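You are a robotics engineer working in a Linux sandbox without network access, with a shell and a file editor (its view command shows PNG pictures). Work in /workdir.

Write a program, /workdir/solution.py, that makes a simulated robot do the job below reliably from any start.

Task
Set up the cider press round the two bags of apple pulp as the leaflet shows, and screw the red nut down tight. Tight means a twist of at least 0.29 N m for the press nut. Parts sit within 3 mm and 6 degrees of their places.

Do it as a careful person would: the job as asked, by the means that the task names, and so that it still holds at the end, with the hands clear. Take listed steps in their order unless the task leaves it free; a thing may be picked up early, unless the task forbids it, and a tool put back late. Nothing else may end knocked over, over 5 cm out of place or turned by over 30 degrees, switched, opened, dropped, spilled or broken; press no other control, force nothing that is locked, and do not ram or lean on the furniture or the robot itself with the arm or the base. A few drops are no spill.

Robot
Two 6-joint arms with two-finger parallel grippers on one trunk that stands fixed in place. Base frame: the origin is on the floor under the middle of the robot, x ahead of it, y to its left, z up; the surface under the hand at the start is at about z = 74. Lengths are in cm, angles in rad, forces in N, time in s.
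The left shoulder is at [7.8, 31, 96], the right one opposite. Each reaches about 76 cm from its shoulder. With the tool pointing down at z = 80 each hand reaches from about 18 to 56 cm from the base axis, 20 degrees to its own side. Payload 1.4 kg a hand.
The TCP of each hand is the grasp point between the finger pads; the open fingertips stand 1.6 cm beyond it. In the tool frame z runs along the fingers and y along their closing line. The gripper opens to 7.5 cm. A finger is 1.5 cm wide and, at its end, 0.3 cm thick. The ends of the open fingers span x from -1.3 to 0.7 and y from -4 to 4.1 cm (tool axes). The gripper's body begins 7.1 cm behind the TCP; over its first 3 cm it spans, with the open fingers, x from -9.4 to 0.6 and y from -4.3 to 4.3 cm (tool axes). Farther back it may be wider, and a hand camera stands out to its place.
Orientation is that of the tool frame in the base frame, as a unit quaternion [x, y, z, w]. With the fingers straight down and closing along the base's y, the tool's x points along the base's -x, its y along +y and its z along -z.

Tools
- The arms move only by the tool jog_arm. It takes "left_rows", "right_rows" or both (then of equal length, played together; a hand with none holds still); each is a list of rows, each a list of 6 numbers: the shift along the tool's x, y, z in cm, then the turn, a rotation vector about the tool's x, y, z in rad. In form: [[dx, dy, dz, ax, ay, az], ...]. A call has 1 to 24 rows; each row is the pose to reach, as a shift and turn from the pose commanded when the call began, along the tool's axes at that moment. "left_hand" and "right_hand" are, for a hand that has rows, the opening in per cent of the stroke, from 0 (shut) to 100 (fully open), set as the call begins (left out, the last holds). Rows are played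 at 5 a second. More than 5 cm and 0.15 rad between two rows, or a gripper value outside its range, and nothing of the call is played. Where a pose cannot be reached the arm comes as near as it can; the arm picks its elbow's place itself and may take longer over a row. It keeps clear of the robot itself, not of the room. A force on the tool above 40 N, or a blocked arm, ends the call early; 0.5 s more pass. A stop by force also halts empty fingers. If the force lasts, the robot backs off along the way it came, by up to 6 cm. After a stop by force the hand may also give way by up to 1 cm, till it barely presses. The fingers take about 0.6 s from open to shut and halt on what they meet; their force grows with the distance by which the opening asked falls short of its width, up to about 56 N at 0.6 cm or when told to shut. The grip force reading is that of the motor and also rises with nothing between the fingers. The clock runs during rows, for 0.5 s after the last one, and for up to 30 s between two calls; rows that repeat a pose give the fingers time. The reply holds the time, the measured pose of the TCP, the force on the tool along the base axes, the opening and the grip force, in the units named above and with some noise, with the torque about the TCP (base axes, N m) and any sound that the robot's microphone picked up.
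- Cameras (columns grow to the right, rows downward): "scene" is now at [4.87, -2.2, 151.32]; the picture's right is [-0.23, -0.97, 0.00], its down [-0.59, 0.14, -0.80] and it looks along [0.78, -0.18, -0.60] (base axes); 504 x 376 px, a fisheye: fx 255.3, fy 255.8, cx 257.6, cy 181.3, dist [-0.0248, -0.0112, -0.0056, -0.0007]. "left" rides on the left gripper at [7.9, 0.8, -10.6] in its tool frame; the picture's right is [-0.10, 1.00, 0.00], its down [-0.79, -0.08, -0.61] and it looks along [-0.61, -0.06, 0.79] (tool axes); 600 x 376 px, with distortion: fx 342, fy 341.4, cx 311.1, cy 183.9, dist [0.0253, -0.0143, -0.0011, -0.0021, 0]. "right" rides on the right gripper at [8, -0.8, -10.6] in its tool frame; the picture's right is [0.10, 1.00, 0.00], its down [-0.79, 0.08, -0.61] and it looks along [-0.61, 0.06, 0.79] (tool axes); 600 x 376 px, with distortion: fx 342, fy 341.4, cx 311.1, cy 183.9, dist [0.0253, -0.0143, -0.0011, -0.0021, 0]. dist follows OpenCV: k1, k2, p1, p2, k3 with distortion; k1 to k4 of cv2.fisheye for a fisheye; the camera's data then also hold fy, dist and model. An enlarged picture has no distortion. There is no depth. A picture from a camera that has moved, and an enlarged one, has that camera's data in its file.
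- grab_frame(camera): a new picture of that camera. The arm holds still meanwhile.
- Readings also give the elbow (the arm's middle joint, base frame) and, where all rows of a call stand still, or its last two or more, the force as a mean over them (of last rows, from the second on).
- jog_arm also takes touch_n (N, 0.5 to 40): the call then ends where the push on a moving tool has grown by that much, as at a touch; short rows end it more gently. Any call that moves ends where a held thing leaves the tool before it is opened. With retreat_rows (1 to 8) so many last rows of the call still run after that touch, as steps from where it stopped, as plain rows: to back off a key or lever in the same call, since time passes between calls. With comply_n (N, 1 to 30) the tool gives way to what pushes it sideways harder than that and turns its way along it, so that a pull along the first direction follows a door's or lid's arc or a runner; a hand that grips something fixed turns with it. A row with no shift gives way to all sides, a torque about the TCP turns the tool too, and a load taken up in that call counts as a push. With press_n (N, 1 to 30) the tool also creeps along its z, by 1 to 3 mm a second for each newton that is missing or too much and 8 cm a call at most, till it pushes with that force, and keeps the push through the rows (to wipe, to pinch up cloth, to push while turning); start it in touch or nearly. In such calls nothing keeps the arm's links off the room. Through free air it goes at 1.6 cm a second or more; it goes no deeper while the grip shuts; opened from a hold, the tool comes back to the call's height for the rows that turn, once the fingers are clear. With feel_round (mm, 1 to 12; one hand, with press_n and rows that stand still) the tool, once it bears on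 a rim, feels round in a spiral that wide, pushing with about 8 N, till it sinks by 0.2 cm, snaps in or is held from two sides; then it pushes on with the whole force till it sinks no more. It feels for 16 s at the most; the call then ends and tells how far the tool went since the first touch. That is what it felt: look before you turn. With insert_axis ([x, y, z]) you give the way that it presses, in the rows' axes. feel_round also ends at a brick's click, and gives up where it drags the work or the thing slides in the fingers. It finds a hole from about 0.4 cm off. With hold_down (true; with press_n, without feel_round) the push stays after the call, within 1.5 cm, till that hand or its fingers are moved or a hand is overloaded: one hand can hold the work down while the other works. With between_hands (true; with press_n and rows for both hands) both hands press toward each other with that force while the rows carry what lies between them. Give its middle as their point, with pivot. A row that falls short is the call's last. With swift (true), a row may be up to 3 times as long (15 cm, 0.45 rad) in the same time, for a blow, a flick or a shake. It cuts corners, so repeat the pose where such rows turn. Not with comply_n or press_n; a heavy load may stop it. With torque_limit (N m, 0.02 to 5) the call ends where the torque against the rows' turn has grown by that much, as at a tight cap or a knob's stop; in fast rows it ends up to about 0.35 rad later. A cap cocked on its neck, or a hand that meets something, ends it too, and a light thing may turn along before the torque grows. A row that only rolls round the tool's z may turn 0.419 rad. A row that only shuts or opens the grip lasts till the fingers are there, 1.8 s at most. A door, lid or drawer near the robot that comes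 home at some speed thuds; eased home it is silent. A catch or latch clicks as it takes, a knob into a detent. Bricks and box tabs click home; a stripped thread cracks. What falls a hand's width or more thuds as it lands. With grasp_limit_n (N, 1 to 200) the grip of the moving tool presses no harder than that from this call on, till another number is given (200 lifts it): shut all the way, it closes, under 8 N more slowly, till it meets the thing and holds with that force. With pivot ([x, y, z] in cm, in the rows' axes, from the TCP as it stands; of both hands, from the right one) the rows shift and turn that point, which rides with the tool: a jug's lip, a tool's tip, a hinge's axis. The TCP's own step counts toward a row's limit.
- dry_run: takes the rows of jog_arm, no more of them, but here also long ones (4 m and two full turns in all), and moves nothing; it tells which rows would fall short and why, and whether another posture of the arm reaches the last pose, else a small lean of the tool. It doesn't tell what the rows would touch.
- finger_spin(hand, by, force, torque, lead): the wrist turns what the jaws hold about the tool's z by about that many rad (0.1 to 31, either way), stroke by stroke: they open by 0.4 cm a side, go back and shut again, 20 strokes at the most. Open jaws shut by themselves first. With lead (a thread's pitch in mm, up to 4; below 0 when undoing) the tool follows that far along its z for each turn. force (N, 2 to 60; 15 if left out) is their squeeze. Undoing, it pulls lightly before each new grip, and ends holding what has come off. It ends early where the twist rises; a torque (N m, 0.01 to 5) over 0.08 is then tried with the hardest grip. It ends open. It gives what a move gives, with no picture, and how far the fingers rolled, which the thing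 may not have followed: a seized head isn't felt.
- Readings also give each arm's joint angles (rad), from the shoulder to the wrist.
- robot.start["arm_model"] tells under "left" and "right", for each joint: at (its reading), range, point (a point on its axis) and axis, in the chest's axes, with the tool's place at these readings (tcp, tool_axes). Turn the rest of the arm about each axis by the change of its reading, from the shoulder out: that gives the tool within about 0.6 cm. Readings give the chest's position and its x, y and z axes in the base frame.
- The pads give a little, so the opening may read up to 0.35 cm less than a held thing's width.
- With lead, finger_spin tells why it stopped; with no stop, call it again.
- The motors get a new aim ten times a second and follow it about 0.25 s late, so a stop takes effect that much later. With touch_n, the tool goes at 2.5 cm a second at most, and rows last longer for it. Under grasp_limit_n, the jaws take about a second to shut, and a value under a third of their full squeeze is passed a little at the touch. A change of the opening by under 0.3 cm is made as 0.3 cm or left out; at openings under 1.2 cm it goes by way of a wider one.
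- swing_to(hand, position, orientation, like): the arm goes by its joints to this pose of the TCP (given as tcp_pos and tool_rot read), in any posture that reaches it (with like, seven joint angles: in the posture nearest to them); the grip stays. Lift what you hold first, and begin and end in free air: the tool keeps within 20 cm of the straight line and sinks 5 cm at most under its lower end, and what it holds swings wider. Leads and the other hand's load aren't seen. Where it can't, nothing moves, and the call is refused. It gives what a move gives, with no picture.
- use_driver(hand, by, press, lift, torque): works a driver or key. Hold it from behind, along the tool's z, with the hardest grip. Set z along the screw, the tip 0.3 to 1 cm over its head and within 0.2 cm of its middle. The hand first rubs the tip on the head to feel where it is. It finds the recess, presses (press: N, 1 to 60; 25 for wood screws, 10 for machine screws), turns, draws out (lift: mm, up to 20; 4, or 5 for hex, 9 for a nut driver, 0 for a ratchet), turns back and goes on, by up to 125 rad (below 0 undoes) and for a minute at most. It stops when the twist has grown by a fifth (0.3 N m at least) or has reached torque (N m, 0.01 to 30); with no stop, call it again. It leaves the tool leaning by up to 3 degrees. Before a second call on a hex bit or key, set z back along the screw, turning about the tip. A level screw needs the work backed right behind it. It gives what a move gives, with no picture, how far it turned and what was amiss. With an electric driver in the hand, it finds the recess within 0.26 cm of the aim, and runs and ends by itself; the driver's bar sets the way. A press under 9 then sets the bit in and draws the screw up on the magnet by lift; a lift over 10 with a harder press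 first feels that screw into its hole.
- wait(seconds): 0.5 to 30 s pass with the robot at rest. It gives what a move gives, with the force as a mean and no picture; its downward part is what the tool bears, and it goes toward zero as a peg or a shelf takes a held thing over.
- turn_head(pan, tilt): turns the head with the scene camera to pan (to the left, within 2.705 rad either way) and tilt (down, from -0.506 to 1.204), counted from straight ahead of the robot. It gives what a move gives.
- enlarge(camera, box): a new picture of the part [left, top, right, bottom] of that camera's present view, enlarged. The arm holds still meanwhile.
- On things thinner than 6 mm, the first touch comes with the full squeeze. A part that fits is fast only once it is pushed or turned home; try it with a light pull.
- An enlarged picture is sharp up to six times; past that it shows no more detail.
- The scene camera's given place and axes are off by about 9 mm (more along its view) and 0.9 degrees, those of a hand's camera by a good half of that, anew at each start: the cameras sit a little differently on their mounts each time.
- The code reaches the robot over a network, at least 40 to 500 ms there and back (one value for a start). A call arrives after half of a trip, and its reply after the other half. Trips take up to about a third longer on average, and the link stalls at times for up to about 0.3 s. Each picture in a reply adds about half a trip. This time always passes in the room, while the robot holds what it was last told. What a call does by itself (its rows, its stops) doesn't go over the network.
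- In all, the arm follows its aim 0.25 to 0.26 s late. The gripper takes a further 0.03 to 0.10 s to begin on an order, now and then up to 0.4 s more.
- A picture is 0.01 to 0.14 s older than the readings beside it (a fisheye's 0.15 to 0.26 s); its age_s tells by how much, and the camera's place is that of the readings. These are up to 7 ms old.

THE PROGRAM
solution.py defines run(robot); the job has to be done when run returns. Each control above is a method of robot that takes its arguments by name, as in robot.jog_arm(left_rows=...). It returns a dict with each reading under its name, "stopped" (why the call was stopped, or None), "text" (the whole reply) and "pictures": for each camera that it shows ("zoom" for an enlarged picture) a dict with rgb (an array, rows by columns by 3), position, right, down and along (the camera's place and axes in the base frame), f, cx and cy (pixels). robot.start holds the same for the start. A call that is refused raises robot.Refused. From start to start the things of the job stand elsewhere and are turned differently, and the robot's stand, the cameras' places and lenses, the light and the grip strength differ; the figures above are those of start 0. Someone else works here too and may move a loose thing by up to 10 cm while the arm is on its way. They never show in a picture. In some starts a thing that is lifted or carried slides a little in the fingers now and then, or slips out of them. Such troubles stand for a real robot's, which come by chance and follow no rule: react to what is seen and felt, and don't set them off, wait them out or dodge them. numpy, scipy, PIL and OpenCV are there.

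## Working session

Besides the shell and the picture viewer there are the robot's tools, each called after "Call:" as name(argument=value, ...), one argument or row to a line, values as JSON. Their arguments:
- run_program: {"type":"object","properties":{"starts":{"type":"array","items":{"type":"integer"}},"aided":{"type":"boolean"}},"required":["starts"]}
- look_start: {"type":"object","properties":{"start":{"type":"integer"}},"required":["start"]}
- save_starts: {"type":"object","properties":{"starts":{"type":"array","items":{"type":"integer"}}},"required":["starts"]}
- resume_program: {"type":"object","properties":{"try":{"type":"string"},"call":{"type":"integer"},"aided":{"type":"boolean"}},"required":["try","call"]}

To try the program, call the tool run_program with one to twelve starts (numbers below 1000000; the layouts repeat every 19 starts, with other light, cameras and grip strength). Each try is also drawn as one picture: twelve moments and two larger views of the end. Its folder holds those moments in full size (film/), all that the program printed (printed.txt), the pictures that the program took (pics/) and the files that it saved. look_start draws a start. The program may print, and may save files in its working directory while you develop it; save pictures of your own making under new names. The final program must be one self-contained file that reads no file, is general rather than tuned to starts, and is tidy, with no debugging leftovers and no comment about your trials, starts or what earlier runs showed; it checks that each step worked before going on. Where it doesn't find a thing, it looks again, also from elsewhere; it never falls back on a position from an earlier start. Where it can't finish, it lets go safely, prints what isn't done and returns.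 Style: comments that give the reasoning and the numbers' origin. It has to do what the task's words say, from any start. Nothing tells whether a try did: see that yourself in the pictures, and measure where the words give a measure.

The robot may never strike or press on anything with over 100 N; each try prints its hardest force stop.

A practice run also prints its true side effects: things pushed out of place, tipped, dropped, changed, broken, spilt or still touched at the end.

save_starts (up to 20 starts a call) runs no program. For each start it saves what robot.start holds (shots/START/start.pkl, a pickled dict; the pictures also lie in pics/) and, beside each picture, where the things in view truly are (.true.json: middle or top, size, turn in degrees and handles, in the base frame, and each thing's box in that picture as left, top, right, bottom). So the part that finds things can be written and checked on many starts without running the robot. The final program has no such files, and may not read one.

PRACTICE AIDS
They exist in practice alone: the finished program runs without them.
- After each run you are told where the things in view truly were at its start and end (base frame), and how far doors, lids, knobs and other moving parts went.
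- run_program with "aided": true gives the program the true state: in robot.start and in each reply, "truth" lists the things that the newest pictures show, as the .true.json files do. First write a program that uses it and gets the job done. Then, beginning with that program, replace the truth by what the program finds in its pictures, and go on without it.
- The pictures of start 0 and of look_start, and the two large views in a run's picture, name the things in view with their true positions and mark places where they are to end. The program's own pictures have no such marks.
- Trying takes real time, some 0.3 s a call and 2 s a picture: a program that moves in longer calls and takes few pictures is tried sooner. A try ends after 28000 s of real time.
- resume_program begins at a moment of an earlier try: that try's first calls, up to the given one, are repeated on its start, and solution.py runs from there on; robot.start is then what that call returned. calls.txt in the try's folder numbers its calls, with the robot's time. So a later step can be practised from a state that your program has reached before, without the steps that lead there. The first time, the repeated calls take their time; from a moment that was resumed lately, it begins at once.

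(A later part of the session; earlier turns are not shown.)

View /workdir/pics/m.png

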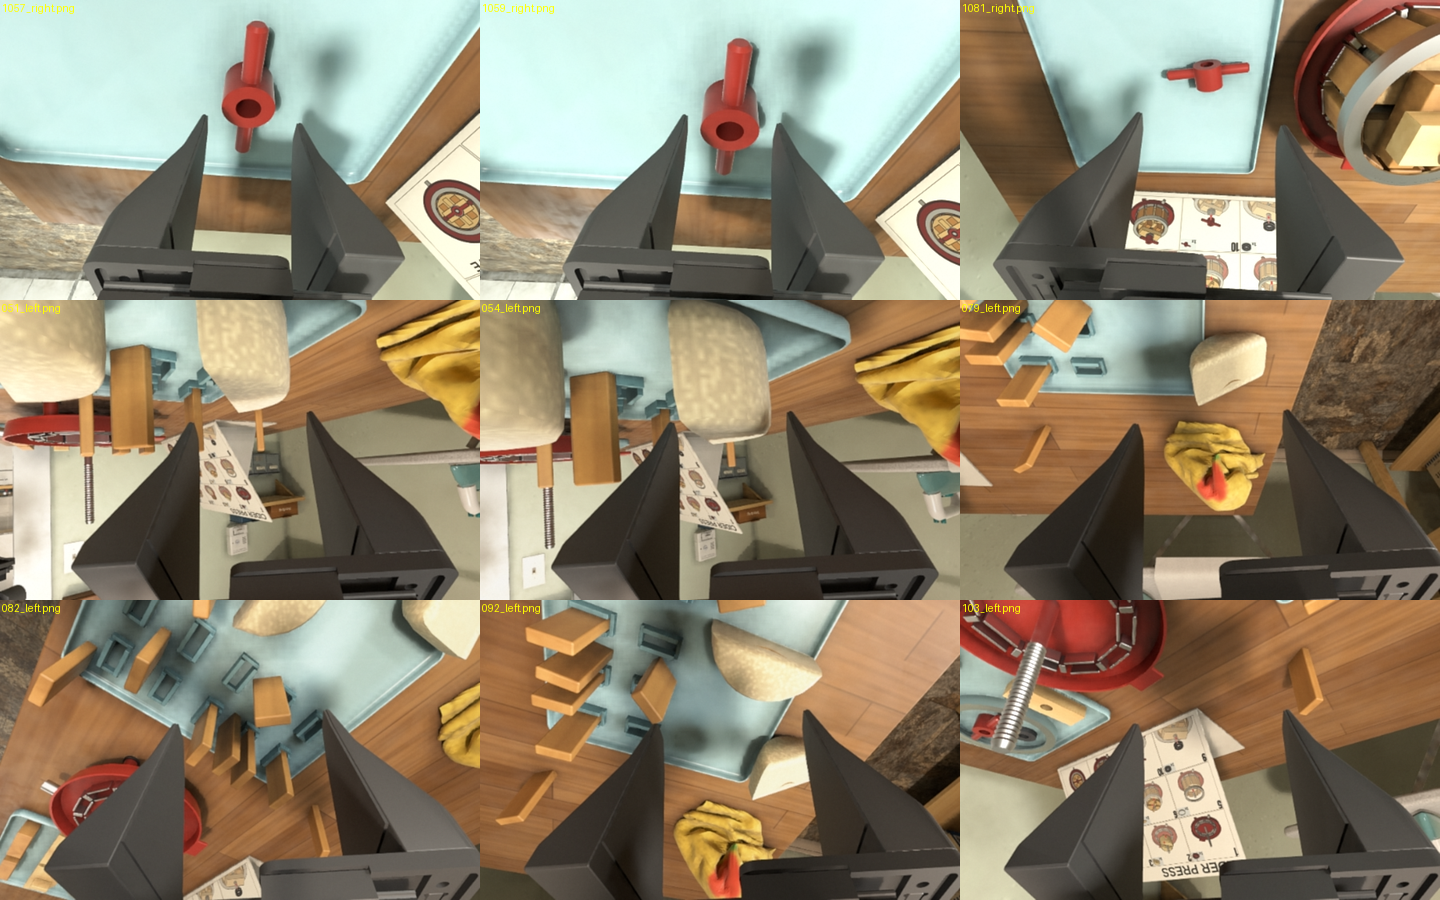

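```bash
cd /workdir; wc -l src/*.py; cat src/c_parts.py src/e_arm.py
```

```text
   315 src/a_geom.py
   312 src/b_view.py
   261 src/c_parts.py
   411 src/d_survey.py
   317 src/e_arm.py
   363 src/f_plan.py
   301 src/g_bench.py
   334 src/h_work.py
   165 src/i_job.py
  2779 total


# --------------------------------------------------------------------------
# The parts of the press. Their sizes are fitted to enlarged pictures of them;
# each part's origin is the middle of its box, with z up as it sits in the press.
# --------------------------------------------------------------------------

TABLE = 74.0            # the table's top
TRAY = TABLE + 0.4      # the floor of the trays
PAN_FLOOR = 3.3         # heights in the pan's frame: origin on the table under the spindle,
SLOT_TOP = 4.82         # y towards the tab
SPINDLE_TOP = 19.7
THREAD_START = 18.95    # where the nut's underside comes to rest before it is turned
SLOT_RING = 7.12        # the middle of the slots, from the spindle


def pan_shape():
    s = Shape(0.4)
    s.cylinder(11.2, 0, PAN_FLOOR - 0.02, rims=()).cylinder(11.23, PAN_FLOOR, 5.09, bore=10.89, rims=())
    s.arc(11.23, 5.09, 1)
    s.arc(10.89, 5.09, 1, -1)
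    s.shade = 1
    for k in range(10):
        frame = flat(yaw=rad(36 * k))
        for y in (SLOT_RING - 0.8, SLOT_RING + 0.8):
            s.box((-1.7, y - 0.13, PAN_FLOOR), (1.7, y + 0.13, SLOT_TOP), frame=frame, edges=None)
            for side in (-1, 1):    # blur makes a bright wall look a little thicker than it is
                s.line((-1.7, y + side * 0.17, SLOT_TOP), (1.7, y + side * 0.17, SLOT_TOP),
                       EZ, side * EY, frame=frame)
        s.box((-0.35, 6.83, PAN_FLOOR), (0.35, 8.16, SLOT_TOP), frame=flat(yaw=rad(36 * k + 18)), edges="top")
    s.shade = 0
    s.cylinder(0.7, PAN_FLOOR, SPINDLE_TOP - 0.4, rims=(-1,))
    s.cylinder(0.56, SPINDLE_TOP - 0.4, SPINDLE_TOP, rims=(1,))
    s.box((-2.22, 11.1, 4.5), (2.22, 13.05, 4.9), edges="top")
    s.cylinder(0.65, 11.2, 13.0, frame=pose(rot(np.pi / 2 * EX), (0, 0, 3.94)), rims=(1,))
    return s.finish(21)


def bag_shape():
    """A round cushion, cut flat 1 cm from its axis and domed above and below."""
    rings = []
    for z, r, chord in ((0, 4.2, 2.2), (0.45, 5.62, 1.12), (1.45, 5.82, 1.0),
                        (5.0, 5.85, 0.98), (6.2, 5.7, 1.13), (6.5, 4.2, 2.2)):
        a = np.linspace(np.arcsin(chord / r), np.pi - np.arcsin(chord / r), 13)
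        rings.append(np.c_[0.985 * r * np.cos(a), r * np.sin(a) - 3.4, np.full(13, z - 3.25)])
    return Shape(0.4).loft(rings).hull(rings).finish(7.5)


def hoop_shape():
    s = Shape(0.4)
    s.cylinder(8.45, 0.6, 0.9, bore=6.89, rims=(1,)).cylinder(8.45, -0.9, 0.9, bore=8.1, rims=())
    s.arc(8.45, -0.9, -1)
    return s.finish(8.6)


def board_shape():
    s = Shape().half_disc(6.26, 0.9, -0.75, 0.75, frame=shift(y=-3.55))
    return s.box((-0.81, -1.7, 0.75), (0.81, 1.72, 2.55), 0.08).finish(7)


def nut_shape():
    s = Shape(0.2).cylinder(1.66, -1.38, 1.38, bore=0.755)
    for side in (-1, 1):
        s.cylinder(0.545, 1.6, 4.95, radius=0.2, frame=pose(rot(side * np.pi / 2 * EY), 0.52 * EZ), rims=(1,))
    return s.finish(5.2)


def box_shape(size, radius=0.0, bore=None):
    half = np.array(size) / 2
    return Shape().box(-half, half, radius, bore).finish(np.linalg.norm(half))


def surface_points(shape, spacing=0.45):
    """Points on a shape's edges, about evenly spread: they stand for it in clearance tests."""
    E = shape.edges
    points = E[:, :3] + unit(E[:, 6:9] + E[:, 9:12]) * E[:, 12:13]
    return points[np.unique(np.rint(points / spacing), axis=0, return_index=True)[1]]


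PAD = np.array([-0.3, 0.0, 0.9])    # the middle of the finger pads, in the tool's frame
PAD_SPOTS = np.array([(x, 0, z) for x in np.arange(0.3, -1.4, -0.4) for z in np.arange(1.3, -0.4, -0.4) if x > z - 1.9])


def pinches(width, axis, sites, frames=(np.eye(4),), angles=np.arange(0, 360, 12)):
    """Grips that close along an axis of the part: the tool's pose on it, the width, and a cost.

    sites: where the pads' middle may lie, each with its cost. angles: from where round that axis the fingers may come.
    """
    grips = []
    for frame, (*site, cost), y, angle in itertools.product(frames, sites, (axis, -axis), rad(angles)):
        z = rot(angle * axis) @ -(EZ if abs(axis[2]) < 0.5 else EX)
        grips.append((frame @ pose(np.c_[np.cross(y, z), y, z], site) @ shift(*-PAD), width, cost))
    return grips


def ring(step):
    return [turned(about_z=angle) for angle in np.arange(0, 360, step)]


class Kind:
    """What is known of one sort of part.

    colour: which of a view's colour masks its pixels pass.
    rests: the ways it can lie, the usual one first, each with the angle after which it looks the same again.
    perches: tilts from which it topples into the usual rest.
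    alike: the turns that leave it as it is.
    uneven: by how much (cm) its true outline may stray from the shape's.
    hollow: whether one looks through it at its middle.
    sunk: the level up to which a holder may hide it while it stands.
    """

    def __init__(self, name, count, shape, colour, rests, alike=(np.eye(4),), grips=(),
                 perches=(), uneven=0.0, hollow=False, sunk=None):
        self.name, self.count, self.shape, self.colour = name, count, shape, colour
        self.rests = [(shift(z=height) @ turned(*turn), period) for turn, height, period in rests]
        self.alike, self.uneven, self.hollow, self.sunk = np.array(alike), uneven, hollow, sunk
        self.points = surface_points(shape)
        self.perches = [(shift(z=-apply(T, self.points)[:, 2].min()) @ T, 360) for T in perches]
        if grips:
            self.grips, self.widths, self.costs = map(np.array, zip(*grips))

    def all_round(self, rests, least_step=7.2):
        """The rests in all turns about the upright, so close that no point is more than about 0.3 cm off."""
        poses = []
        for rest, period in rests:
            width = np.linalg.norm(apply(rest, self.points)[:, :2], axis=1).max()
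            poses += [flat(yaw=yaw) @ rest for yaw in np.arange(0, rad(period), max(0.6 / width, rad(least_step)))]
        return poses

    def leanings(self):
        """The ways it can lean on something, some 14 degrees apart; the golden angle spreads them evenly."""
        heights, turns = np.linspace(0.98, -0.1, 300), 2.39996 * np.arange(300)
        ups, rests = [rest[2, :3] for rest, _ in self.rests], []
        for up in np.c_[np.sqrt(1 - heights[:, None] ** 2) * np.c_[np.cos(turns), np.sin(turns)], heights]:
            if (self.alike[:, :3, :3] @ up @ np.transpose(ups)).max() < np.cos(rad(12)):
                ups.append(up)
                R = rot(unit(np.cross(up, EZ)) * np.arccos(up[2]))
                rests.append((pose(R, -(self.points @ up).min() * EZ), 360))
        return rests


UPRIGHT, ON_FRONT, ON_BACK, ON_SIDE = (0, 0, 0), (90, 0, 0), (-90, 0, 0), (0, 90, 0)
BOX_TURNS = [np.eye(4), turned(180, 0, 0), turned(0, 180, 0), turned(0, 0, 180)]
BOTH_ENDS = [np.eye(4), turned(0, 0, 180)]
NEARLY_LEVEL = np.r_[64:81:4, -80:-63:4]

PAN = Kind("pan", 1, pan_shape(), "red", [], hollow=True,
           grips=[grip for grip in pinches(0.34, EY, [(0, 11.06, 4.75, 0)], ring(9)) if grip[0][2, 2] < -0.7])
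BAG = Kind("bag", 2, bag_shape(), "cloth", [(UPRIGHT, 3.25, 360), (ON_FRONT, 2.4, 180), (ON_BACK, 2.45, 180)],
           [np.eye(4), turned(0, 180, 0)], uneven=0.1,
           # By its shape, it rights itself from up to 34 degrees towards its flat side and 43 towards its round one.
           perches=[turned(27, 0, 0), turned(-34, 0, 0)],
           grips=[grip for x, width in ((0, 4.85), (1.2, 4.8), (2.2, 4.6), (3.0, 4.3), (3.6, 3.95))
                  for grip in pinches(width, EY, [(side * x, width / 2 - 2.4, z, 0.5 * x + 0.4 * z)
                                                  for side in {1, -1 if x else 1} for z in (0.9, 1.6)],
                                      [np.eye(4), turned(0, 180, 0)])]
           # On its flat or its round side, it can only be taken by its top and bottom.
           + pinches(6.4, EZ, [(0, -1.4, 0, 1.0), (0, 1.6, 0, 1.0), (2.4, 0.4, 0, 2.0), (-2.4, 0.4, 0, 2.0)]))
STAVE = Kind("stave", 10, box_shape((3.45, 1.2, 9.0), 0.15), "oak",
             [(UPRIGHT, 4.5, 180), (ON_FRONT, 0.6, 180), (ON_SIDE, 1.725, 180)], BOX_TURNS,
             pinches(1.2, EY, [(0, 0, 3.2, 0), (-0.8, 0, 3.6, 0.5), (0.8, 0, 3.6, 0.5)], BOX_TURNS[:2])
             + pinches(3.45, EX, [(0, 0, 3.4, 1.0), (0, 0, 3.9, 1.5), (0, 0.35, 2.8, 2), (0, -0.35, 2.8, 2),
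                                  (0, 0.55, 4.0, 2.5), (0, -0.55, 4.0, 2.5)], BOX_TURNS[:2])
             # At the end of its reach, a hand lies nearly level and gets only the stave's tip.
             + pinches(3.45, EX, [(0, y, 4.2, 3) for y in (-0.6, 0, 0.6)], BOX_TURNS[:2], NEARLY_LEVEL)
             + pinches(1.2, EY, [(x, 0, 4.2, 3) for x in (-1.3, 1.3)], BOX_TURNS[:2], NEARLY_LEVEL),
             sunk=TRAY + 1.4)
HOOP = Kind("hoop", 1, hoop_shape(), "grey", [(UPRIGHT, 0.9, 1)], ring(20),
            pinches(1.56, EY, [(0, 7.67, 0.9, 0)], ring(20)), hollow=True)
BOARD = Kind("half board", 2, board_shape(), "pale", [(UPRIGHT, 0.75, 360)],
             grips=pinches(1.62, EX, [(0, 0, 1.85, 0), (0, -0.9, 1.85, 0.4), (0, 0.9, 1.85, 0.6),
                                      (0, 0, 2.2, 1.0), (0, -0.8, 2.2, 1.2)])
             + pinches(3.42, EY, [(0, 0, 1.85, 0.8)]))
BLOCK = Kind("block", 2, box_shape((2.4, 8.57, 3.0), 0.08), "oak",
             [(UPRIGHT, 1.5, 180), (ON_SIDE, 1.2, 180), (ON_FRONT, 4.285, 180)], BOX_TURNS,
             pinches(2.4, EX, [(0, y, z, 0.2 * y + z - 0.4) for y in (0, 2, 3.3) for z in (0.4, 1.1, 1.45)], BOX_TURNS)
             + pinches(3.0, EZ, [(0, y, 0, 1.0) for y in (-3, 0, 3)]))
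CROSS = Kind("drilled block", 1, box_shape((10.4, 4.04, 2.15), bore=0.785), "pale",
             [(UPRIGHT, 1.075, 180), (ON_FRONT, 2.02, 180), (ON_SIDE, 5.2, 180)], BOX_TURNS,
             pinches(4.04, EY, [(x, 0, 0.15, 0.3 * x) for x in (0, 2.2, 4.0)], BOX_TURNS)
             + pinches(2.15, EZ, [(x, 0, 0, 1.0) for x in (-3, 3)]), hollow=True)
WASHER = Kind("washer", 1, Shape(0.2).cylinder(1.98, -0.465, 0.465, bore=0.78).finish(2.1), "grey",
              [(UPRIGHT, 0.465, 1)], ring(20), pinches(3.96, EY, [(0, 0, 0.45, 0), (0, 0, 0.6, 0.5)], ring(20)[:9]),
              hollow=True)
NUT = Kind("nut", 1, nut_shape(), "red", [(UPRIGHT, 1.38, 180)], BOTH_ENDS,
           [(turned(about_z=skew) @ T, width, abs(skew) / 30) for skew in (0, -15, 15, -28, 28)
            for T, width, _ in pinches(3.32, EY, [(0, 0, 0.2, 0)])], hollow=True)
KINDS = (HOOP, BAG, BOARD, CROSS, BLOCK, STAVE, NUT, WASHER)


class Place:
    """Where a part is to go, in the frame of `base`.

    way_in: offsets in the place's own axes, by which the part comes to stand just over its seat.
    led: whether a slot or the spindle leads it from there on.
    drop: how far over its seat it is let go. Pressed down, the soft arm would slide it aside.
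    graze: by how much the fingers may come closer to the press than is usual.
    turns: the turns of the part that will do.
    widest: the widest grip that holds the part truly enough.
    topples: whether the part is let go tilted; then the fingers leave along themselves, as one is under it.
    """

    def __init__(self, kind, T, way_in, base=None, led=False, drop=0.0, graze=0.0, turns=None, widest=np.inf,
                 topples=False):
        self.kind, self.T, self.way_in, self.base = kind, T, way_in, base
        self.led, self.drop, self.graze, self.widest, self.topples = led, drop, graze, widest, topples
        self.turns = kind.alike if turns is None else np.array(turns)
        self.thing = None
        # The task allows 0.3 cm, half of which is kept for errors of sight; what is led has only its play.
        self.leeway = 0.3 if led or kind is HOOP else 0.15

    @property
    def world(self):
        return self.T if self.base is None else self.base.world @ self.T

    def error(self, thing):
        """How far (cm) and by what angle a thing is off this place; its height is known to 1 mm only."""
        offset = inv(self.world) @ thing.world
        angle = tilt_of(offset) if len(self.turns) > 4 else gap(self.turns, offset)[1].min()
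        return np.linalg.norm(np.r_[offset[:2, 3], max(abs(offset[2, 3]) - 0.1, 0)]), angle

    def filled(self, leeway=0.0):
        if self.thing is None or self.thing.parent is not self.base:
            return False
        if self.kind is NUT:    # it leaves this place as it is screwed down
            return True
        distance, angle = self.error(self.thing)
        return distance < max(self.leeway, leeway) and angle < rad(4.5)


def leaflet_steps(pan):
    """The leaflet's steps 2 to 10, each a list of places; step 1 is the pan itself.

    Each part stands on the one before it, so the heights add up from the pan's floor.
    """
    bags, boards, blocks, cross, washer = PAN_FLOOR + np.cumsum([0.03, 6.51, 1.53, 3.06, 2.22])

    def places(kind, angles, x, y, z, *way_in, **options):
        return [Place(kind, turned(about_z=angle) @ shift(x, y, z), way_in, pan, **options) for angle in angles]

    def on_spindle(kind, foot, **options):
        rise = SPINDLE_TOP - foot
        return places(kind, [0], 0, 0, foot + kind.rests[0][0][2, 3], (0, 0, rise + 1.5), (0, 0, rise + 0.4),
                      led=True, **options)

    def staves(first):
        rise = SLOT_TOP - PAN_FLOOR
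        # Held by its narrow sides, a stave isn't squared by the pads, and would miss its slot or shove a bag.
        return places(STAVE, first + 36 * np.arange(5), 0, SLOT_RING, PAN_FLOOR + 4.5,
                      (0, 2.0, rise + 1.8), (0, 0, rise + 0.45), led=True, widest=2.0)

    return [places(BAG, (0, 180), 0, 3.4, bags + 3.25, (0, 1.5, 3.8), (0, 0, 2.2), drop=0.22),
            staves(0), staves(180),
            # The inner finger would land on a stave and tip it, so the hoop is let go as its skirt gets round them.
            places(HOOP, [0], 0, 0, PAN_FLOOR + 8.45, (0, 0, 10.8), (0, 0, 2.1), drop=1.1),
            # Behind the spindle, a board can only be reached with the spindle between the fingers.
            places(BOARD, (0, 180), 0, 3.54, boards + 0.75, (0, 1.5, 4.6), (0, 0, 3.3), drop=0.25, graze=0.3),
            places(BLOCK, (0, 180), 2.8, 0, blocks + 1.5, (0.7, 0, 3.4), (0, 0, 2.0), drop=0.22),
            on_spindle(CROSS, cross, drop=0.25), on_spindle(WASHER, washer, drop=0.25),
            on_spindle(NUT, THREAD_START, turns=ring(20))]


# --------------------------------------------------------------------------
# The arms. Link lengths and joint ranges are those of robot.start["arm_model"];
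# the gripper's form is fitted to pictures of it.
# --------------------------------------------------------------------------

LINKS = np.array([26.4, 25.22, 7.4, 6.3])   # upper arm, forearm, wrist, and the motor square to that
< truncated lines 281-322 >
...(side) for side in (1, -1)}
PALM_SHAPE = Shape().box((-9.4, -4.3, -8.7), (0.7, 4.3, -6.2), edges=None).finish(14)
FINGER_BALLS = finger_balls()
CAMERA_MIDDLE = np.array([8.9, 0.9, -12.0])     # on the left hand; the right one is its mirror image
# Palm, motor and camera stalk, each with about 0.5 cm of margin, and the camera
BODY_BALLS = np.array([(x, y, -7.5, 1.9) for x in np.linspace(-8.4, -0.4, 6) for y in np.linspace(-3.2, 3.2, 5)]
                      + [(-4.4, 0, z, 3.5) for z in (-10.5, -13)] + [(-8.4, y, -9.7, 1.9) for y in (-2.5, 0, 2.5)]
                      + [(x, 0.06 * (x + 4.4), -12.2, 1.35) for x in np.arange(-0.5, 7, 1.0)] + [(*CAMERA_MIDDLE, 2.2)])


def wrist_shape(side):
    """What else of a hand may hide things from the scene camera: the motor, the camera's stalk and the camera."""
    s = Shape().cylinder(3.1, -19.5, -8.4, frame=shift(WRIST_POINT[0]), rims=())
    s.box((0, -0.7, -13), (12.5, 0.7, -11.5), frame=shift(WRIST_POINT[0]) @ turned(about_z=3.3 * side), edges=None)
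    return s.box((-1.25,) * 3, (1.25,) * 3, frame=shift(*CAMERA_MIDDLE * [1, side, 1]) @ turned(0, -37.5, 0),
                 edges=None).finish(24)


def gripper_balls(side, widths):
    """For each opening, the balls that fill a hand."""
    fingers = FINGER_BALLS + np.multiply.outer(widths, [[0, 0.5, 0, 0]])
    body = np.broadcast_to(BODY_BALLS * [1, side, 1, 1], (len(widths),) + BODY_BALLS.shape)
    return np.concatenate([fingers, fingers * [1, -1, 1, 1], body], 1)


def shoulder(side):
    return np.array([6.0, 30.0 * side, 96.0])


def arm_points(side, q):
    """The elbow, the forearm's end, the wrist point, and the middle of the motor that sticks out from there."""
    slopes = np.cumsum(q[..., 1:4] + [0, -ELBOW_BEND, ELBOW_BEND], axis=-1)
    slopes = slopes[..., [0, 1, 2, 2], None] - np.c_[[0, 0, 0, np.pi / 2]]
    points = 2 * EX + np.cumsum(LINKS[:, None] * (np.sin(slopes) * EX + np.cos(slopes) * EZ), axis=-2)
    return apply(pose(rot(-side * q[..., :1] * EZ), shoulder(side)), points)


def forward(side, q):
    """The tool's pose for joint angles (the six real ones of the seven that are read)."""
    R = rot(-side * q[..., :1] * EZ) @ rot((q[..., 1:4].sum(-1, keepdims=True) - np.pi) * EY) \
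        @ rot(side * (q[..., 4:5] - np.pi / 2) * EX) @ DOWN @ rot(-side * q[..., 5:] * EZ)
    return pose(R, arm_points(side, q)[..., 2, :] - R @ WRIST_POINT)


def inverse(side, T):
    """Joint angles for a tool pose; out of reach, the elbow comes out straight, and so out of range."""
    wrist = T[..., :3, 3] + T[..., :3, :3] @ WRIST_POINT - shoulder(side)
    azimuth = np.arctan2(wrist[..., 1], wrist[..., 0])
    R = rot(-azimuth[..., None] * EZ) @ T[..., :3, :3]
    slope = np.arctan2(R[..., 0, 2], R[..., 2, 2]) % (2 * np.pi)
    ahead = np.sin(slope)[..., None] * R[..., 2, :] - np.cos(slope)[..., None] * R[..., 0, :]
    r = np.hypot(wrist[..., 0], wrist[..., 1]) - 2 - LINKS[2] * np.sin(slope)
    z = wrist[..., 2] - LINKS[2] * np.cos(slope)
    upper, fore = LINKS[:2]
    bend = np.arccos(((r * r + z * z - upper ** 2 - fore ** 2) / (2 * upper * fore)).clip(-1, 1))
    lift = np.arctan2(r, z) - np.arctan2(fore * np.sin(bend), upper + fore * np.cos(bend))
    return np.stack([-side * azimuth, lift, bend + ELBOW_BEND, slope - lift - bend - ELBOW_BEND,
                     np.pi / 2 + side * np.arcsin(R[..., 1, 2].clip(-1, 1)),
                     -side * np.arctan2(ahead[..., 1], -ahead[..., 0])], -1)


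def slack(side, q, width):
    """How far (rad) the nearest joint is from the end of its range, or the hand from the robot's keep-clear zone.

    The zone and the balls that stay out of it are fitted to the answers of dry_run, to about 0.4 cm.
    15 cm count as 1 rad.
    """
    # x, y, z, radius, and the share of the opening by which the ball moves along y
    half = np.array([(0, -0.1, 0.7, 3.4, 0.5), (-0.1, 0.9, -5.5, 4.2, 0.5), (-6.2, -0.3, -5.9, 5.5, 0.5),
                     (-9.7, 3.9, -9.3, 3.2, 0)])
    balls = np.vstack([half, half * [1, -1, 1, 1, -1], (9.1, 0.9 * side, -12.2, 3.9, 0)])
    middles = balls[:, :3] + np.multiply.outer(width, np.outer(balls[:, 4], EY))
    x, y, z = np.moveaxis(apply(forward(side, q), middles), -1, 0)
    plate = np.linalg.norm(np.maximum([x - 14, np.abs(y) - 42, np.abs(z - 82.4) - 2.7], 0), axis=0)
    column = np.linalg.norm([x - 6, np.abs(y) - 30, np.maximum(z - 97.3, 0)], axis=0) - 3.7
    free = (np.minimum(plate, column) - balls[:, 3]).min(-1)
    return np.minimum(np.minimum(q - RANGES[:, 0], RANGES[:, 1] - q).min(-1), (free - 0.25) / 15)


def tool_pose(p, yaw=0.0, pitch=0.0, roll=0.0):
    """The fingers down, then rolled sideways, pitched forward and turned left (degrees)."""
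    return shift(*p) @ turned(0, 0, yaw) @ turned(0, -pitch, 0) @ turned(roll, 0, 0) @ pose(DOWN)


class Trouble(Exception):
    """A step didn't go as it should."""


class Errors:
    """How the true tool differs from the one that is read; a Kalman filter learns it from pictures.

    The state: an offset for each joint, its sag for each cm of lever, the arm's pose
    in the scene camera's world, and a small rest that holds only near where it was seen.
    """

    SIGMAS = np.r_[0.02, 0.025, 0.03, 0.05, 0.05, 0.05, 0, 4e-4, 6e-4, 2e-3, 2e-3, 2e-3,
                   0.9, 0.9, 0.6, 0.006, 0.006, 0.016, 0.12, 0.12, 0.12, 0.004, 0.004, 0.004]
    MIDDLE = shift(40, 0, TABLE)

    def __init__(self, side):
        self.side, self.state, self.covariance = side, np.zeros(24), np.diag(self.SIGMAS ** 2)

    def offsets(self, q, state):
        nudged = q[..., None, :] + 1e-3 * np.r_[np.zeros((1, 6)), np.eye(6)]
        heights = forward(self.side, nudged)[..., 2, :] @ [-3, 0, -9, 1]    # of the gripper's middle
        return state[..., :6] + state[..., 6:12] * (heights[..., 1:] - heights[..., :1]) / 1e-3

    def base(self, state):
        return self.MIDDLE @ from_row(state[..., 12:18]) @ inv(self.MIDDLE)

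    def true_pose(self, q, state=None):
        state = self.state if state is None else state
        return self.base(state) @ forward(self.side, q + self.offsets(q, state)) @ from_row(state[..., 18:])

    def joints_for(self, T):
        """The readings at which the tool truly is at T."""
        q = inverse(self.side, inv(self.base(self.state)) @ T @ inv(from_row(self.state[18:])))
        return q - self.offsets(q, self.state)

    def fade(self, distance, angle):
        keep = np.r_[np.ones(18), np.full(6, np.exp(-distance / 20 - angle / 0.8))]
        self.state = self.state * keep
        self.covariance = self.covariance * np.outer(keep, keep) + np.diag((1 - keep ** 2) * self.SIGMAS ** 2)

    def prior(self, q):
        """The covariance of the tool's pose, and how that pose follows the state."""
        J = to_row(inv(self.true_pose(q)) @ self.true_pose(q, self.state + 1e-5 * np.eye(24))).T / 1e-5
        return J @ self.covariance @ J.T + np.diag(np.r_[np.full(3, 0.03), np.full(3, 0.0015)] ** 2), J

    def learn(self, q, T, covariance):
        """Takes in a fit of the tool's pose that was made under this filter's prior."""
        before, J = self.prior(q)
        gain = self.covariance @ J.T @ np.linalg.inv(before)
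        self.covariance = self.covariance - gain @ (before - covariance) @ gain.T
        expected, start = self.true_pose(q), self.state
        wanted = J @ gain @ to_row(inv(expected) @ T)
        self.state = start + gain @ to_row(inv(expected) @ T)
        # A large first step isn't quite linear; the rest of it is made up.
        self.state += gain @ (wanted - to_row(inv(expected) @ self.true_pose(q)))


class Arm:
    """One arm: where its hand truly is, and moves to true poses."""

    def __init__(self, robot, name):
        self.robot, self.name, self.side = robot, name, 1 if name == "left" else -1
        self.errors, self.hand, self.held = Errors(self.side), Node(np.eye(4)), None
        self.fingers = [Node(np.eye(4), self.hand, FINGER_SHAPES[side]) for side in (1, -1)]
        self.parts = self.fingers + [Node(np.eye(4), self.hand, PALM_SHAPE)]
        self.read, self.calibrated = None, False
        self.take_in(robot.start)
        self.mount = inv(self.read) @ camera_pose(robot.start["pictures"][name])    # as it is said to be
        self.camera = Node(self.mount, self.hand)
        self.aim = self.read            # the pose last commanded, from which rows count
        self.adrift = True              # whether that pose is only guessed, as at the start and after a stop
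        self.trim = np.zeros(6)         # what the command is ahead by, against friction and load
        self.intent = None              # the pose at which it is about to take or to leave a part
        self.source = None              # the pose at which it took its load
        self.shunned = []               # such poses at which something went wrong
        self.rest = self.errors.joints_for(tool_pose((22, 47 * self.side, 100), yaw=45 * self.side))

    def take_in(self, reply):
        def reading(key):
            return np.array(reply[f"{self.name}_{key}"], float)

        read = pose(Rotation.from_quat(reading("tool_rot")).as_matrix(), reading("tcp_pos"))
        if self.read is not None:
            self.errors.fade(*gap(self.read, read))
        self.read, self.q, self.reply = read, inverse(self.side, read), reply
        self.width, self.force, self.moment = float(reading("gripper_width")), reading("force"), reading("moment")
        self.hand.T = self.errors.true_pose(self.q)
        for finger, side in zip(self.fingers, (1, -1)):
            finger.T = shift(y=side * self.width / 2)

    def bulk(self):
        """The wrist and the links as bodies, roughly."""
        joints = apply(self.errors.base(self.errors.state), arm_points(self.side, self.q))
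        joints = np.vstack([shoulder(self.side), joints])
        bodies = [Node(self.hand.T, shape=wrist_shape(self.side))]
        for a, b in zip(joints, joints[1:]):
            z, length = unit(b - a), np.linalg.norm(b - a)
            x = unit(np.cross(z, [0.1, 1, 0]))
            bodies.append(Node(pose(np.c_[x, np.cross(z, x), z], a),
                               shape=Shape().cylinder(3.0, -3, length + 3, rims=()).finish(length + 6)))
        return bodies

    def leeway(self, T, width):
        return slack(self.side, self.errors.joints_for(T), width)

    def command(self, q):
        T = forward(self.side, q)
        return pose(rot(self.trim[3:]) @ T[..., :3, :3], T[..., :3, 3] + self.trim[:3])

    def jog(self, poses, opening=None, **options):
        """Plays commanded poses as rows. A stop is Trouble, unless the options ask for stops."""
        if opening is not None:
            options[f"{self.name}_hand"] = float(np.clip(100 * opening / STROKE, 0, 100))
        rows = to_row(inv(self.aim) @ np.array(poses))
        self.take_in(self.robot.jog_arm(**{f"{self.name}_rows": rows.tolist()}, **options))
        stopped = self.reply["stopped"]
        short = "out of reach" in self.reply["text"]
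        self.aim, self.adrift = (self.read, True) if stopped or short else (poses[-1], self.adrift)
        if short and len(poses) > 1:    # a single row only works the fingers
            raise Trouble(f"the {self.name} arm fell short")
        if stopped and not {"touch_n", "torque_limit", "press_n"} & set(options):
            raise Trouble(f"the {self.name} arm was stopped: {stopped}")

    def follow(self, path, speed=3.0, opening=None, **options):
        """Goes through joint angles at up to `speed` cm a row, easing in and out so that the arm doesn't swing."""
        corners = np.vstack([inverse(self.side, self.untrimmed_aim()), path])
        along = np.linspace(0, len(corners) - 1, 24 * len(corners))
        dense = np.column_stack([np.interp(along, np.arange(len(corners)), joint) for joint in corners.T])
        T = forward(self.side, dense)
        distance, angle = gap(T[:-1], T[1:])
        effort = np.r_[0, np.cumsum(np.maximum(distance / speed, angle / min(0.11, 0.06 * speed)) + 1e-9)]
        marks = np.linspace(0, effort[-1], int(effort[-1] / 17) + 2)
        for first, last in zip(marks, marks[1:]):
            count = int(last - first + min(5, 1.5 + 1.5 * np.sqrt((last - first) * speed)))
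            pace = np.minimum(np.minimum(np.arange(count) + 0.5, count - np.arange(count) - 0.5), 4)
            at = first + (last - first) * np.cumsum(pace) / pace.sum()
            rows = self.command(np.column_stack([np.interp(at, effort, joint) for joint in dense.T]))
            self.jog(rows, opening, **options)
            opening = None
            if self.reply["stopped"]:
                break

    def swing_home(self):
        """Of all moves, only this one names its pose outright; so it makes the commanded pose known again."""
        home = forward(self.side, self.rest)
        self.take_in(self.robot.swing_to(hand=self.name, position=home[:3, 3].tolist(),
                                         orientation=Rotation.from_matrix(home[:3, :3]).as_quat().tolist(),
                                         like=self.reply[f"{self.name}_joint angles"]))
        self.aim, self.adrift, self.trim = home, False, np.zeros(6)

    def untrimmed_aim(self):
        return pose(rot(-self.trim[3:]) @ self.aim[:3, :3], self.aim[:3, 3] - self.trim[:3])

    def move(self, T, speed=0.8):
        """A straight move to a true pose."""
        distance, angle = gap(self.hand.T, T)
        count = int(distance / 1.5 + angle / 0.1) + 1
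        path = self.errors.joints_for(between(self.hand.T, T, (np.arange(count) + 1) / count))
        if slack(self.side, path, self.width).min() < -0.03:
            raise Trouble(f"the {self.name} arm can't reach there")
        self.follow(path, speed)

    def miss(self, T, point):
        """What the hand lacks to T: the shift of a point of it and the turn, along the world's axes."""
        return np.r_[(T - self.hand.T)[:3] @ np.r_[point, 1], rot_vector(T[:3, :3] @ self.hand.T[:3, :3].T)]

    def settle(self, T, within=0.1, point=PAD, tries=5):
        """Trims the command until a point of the hand is where it would be at T; heights count less.

        Friction puts each step about 0.8 mm off at random, so what will do grows from try to try.
        """
        for count in range(tries):
            miss = self.miss(T, point)
            distance, askew = np.linalg.norm(miss[:3] * [1, 1, 0.4]), np.linalg.norm(miss[3:]) > 0.017
            if distance < within + 0.01 * count and not askew:
                break
            gain = 0.7 if distance < 0.25 else 1
            step = self.miss(T, np.zeros(3)) if askew else gain * np.r_[miss[:3], 0, 0, 0]
            self.trim = (self.trim + step).clip(-MOST_TRIM, MOST_TRIM)
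            self.follow([self.errors.joints_for(T)], 0.4)

    def grip(self, opening, force=200):
        """Sets the fingers' opening (cm); a force of 200 N means no limit."""
        self.jog([self.aim], opening, grasp_limit_n=force)
```

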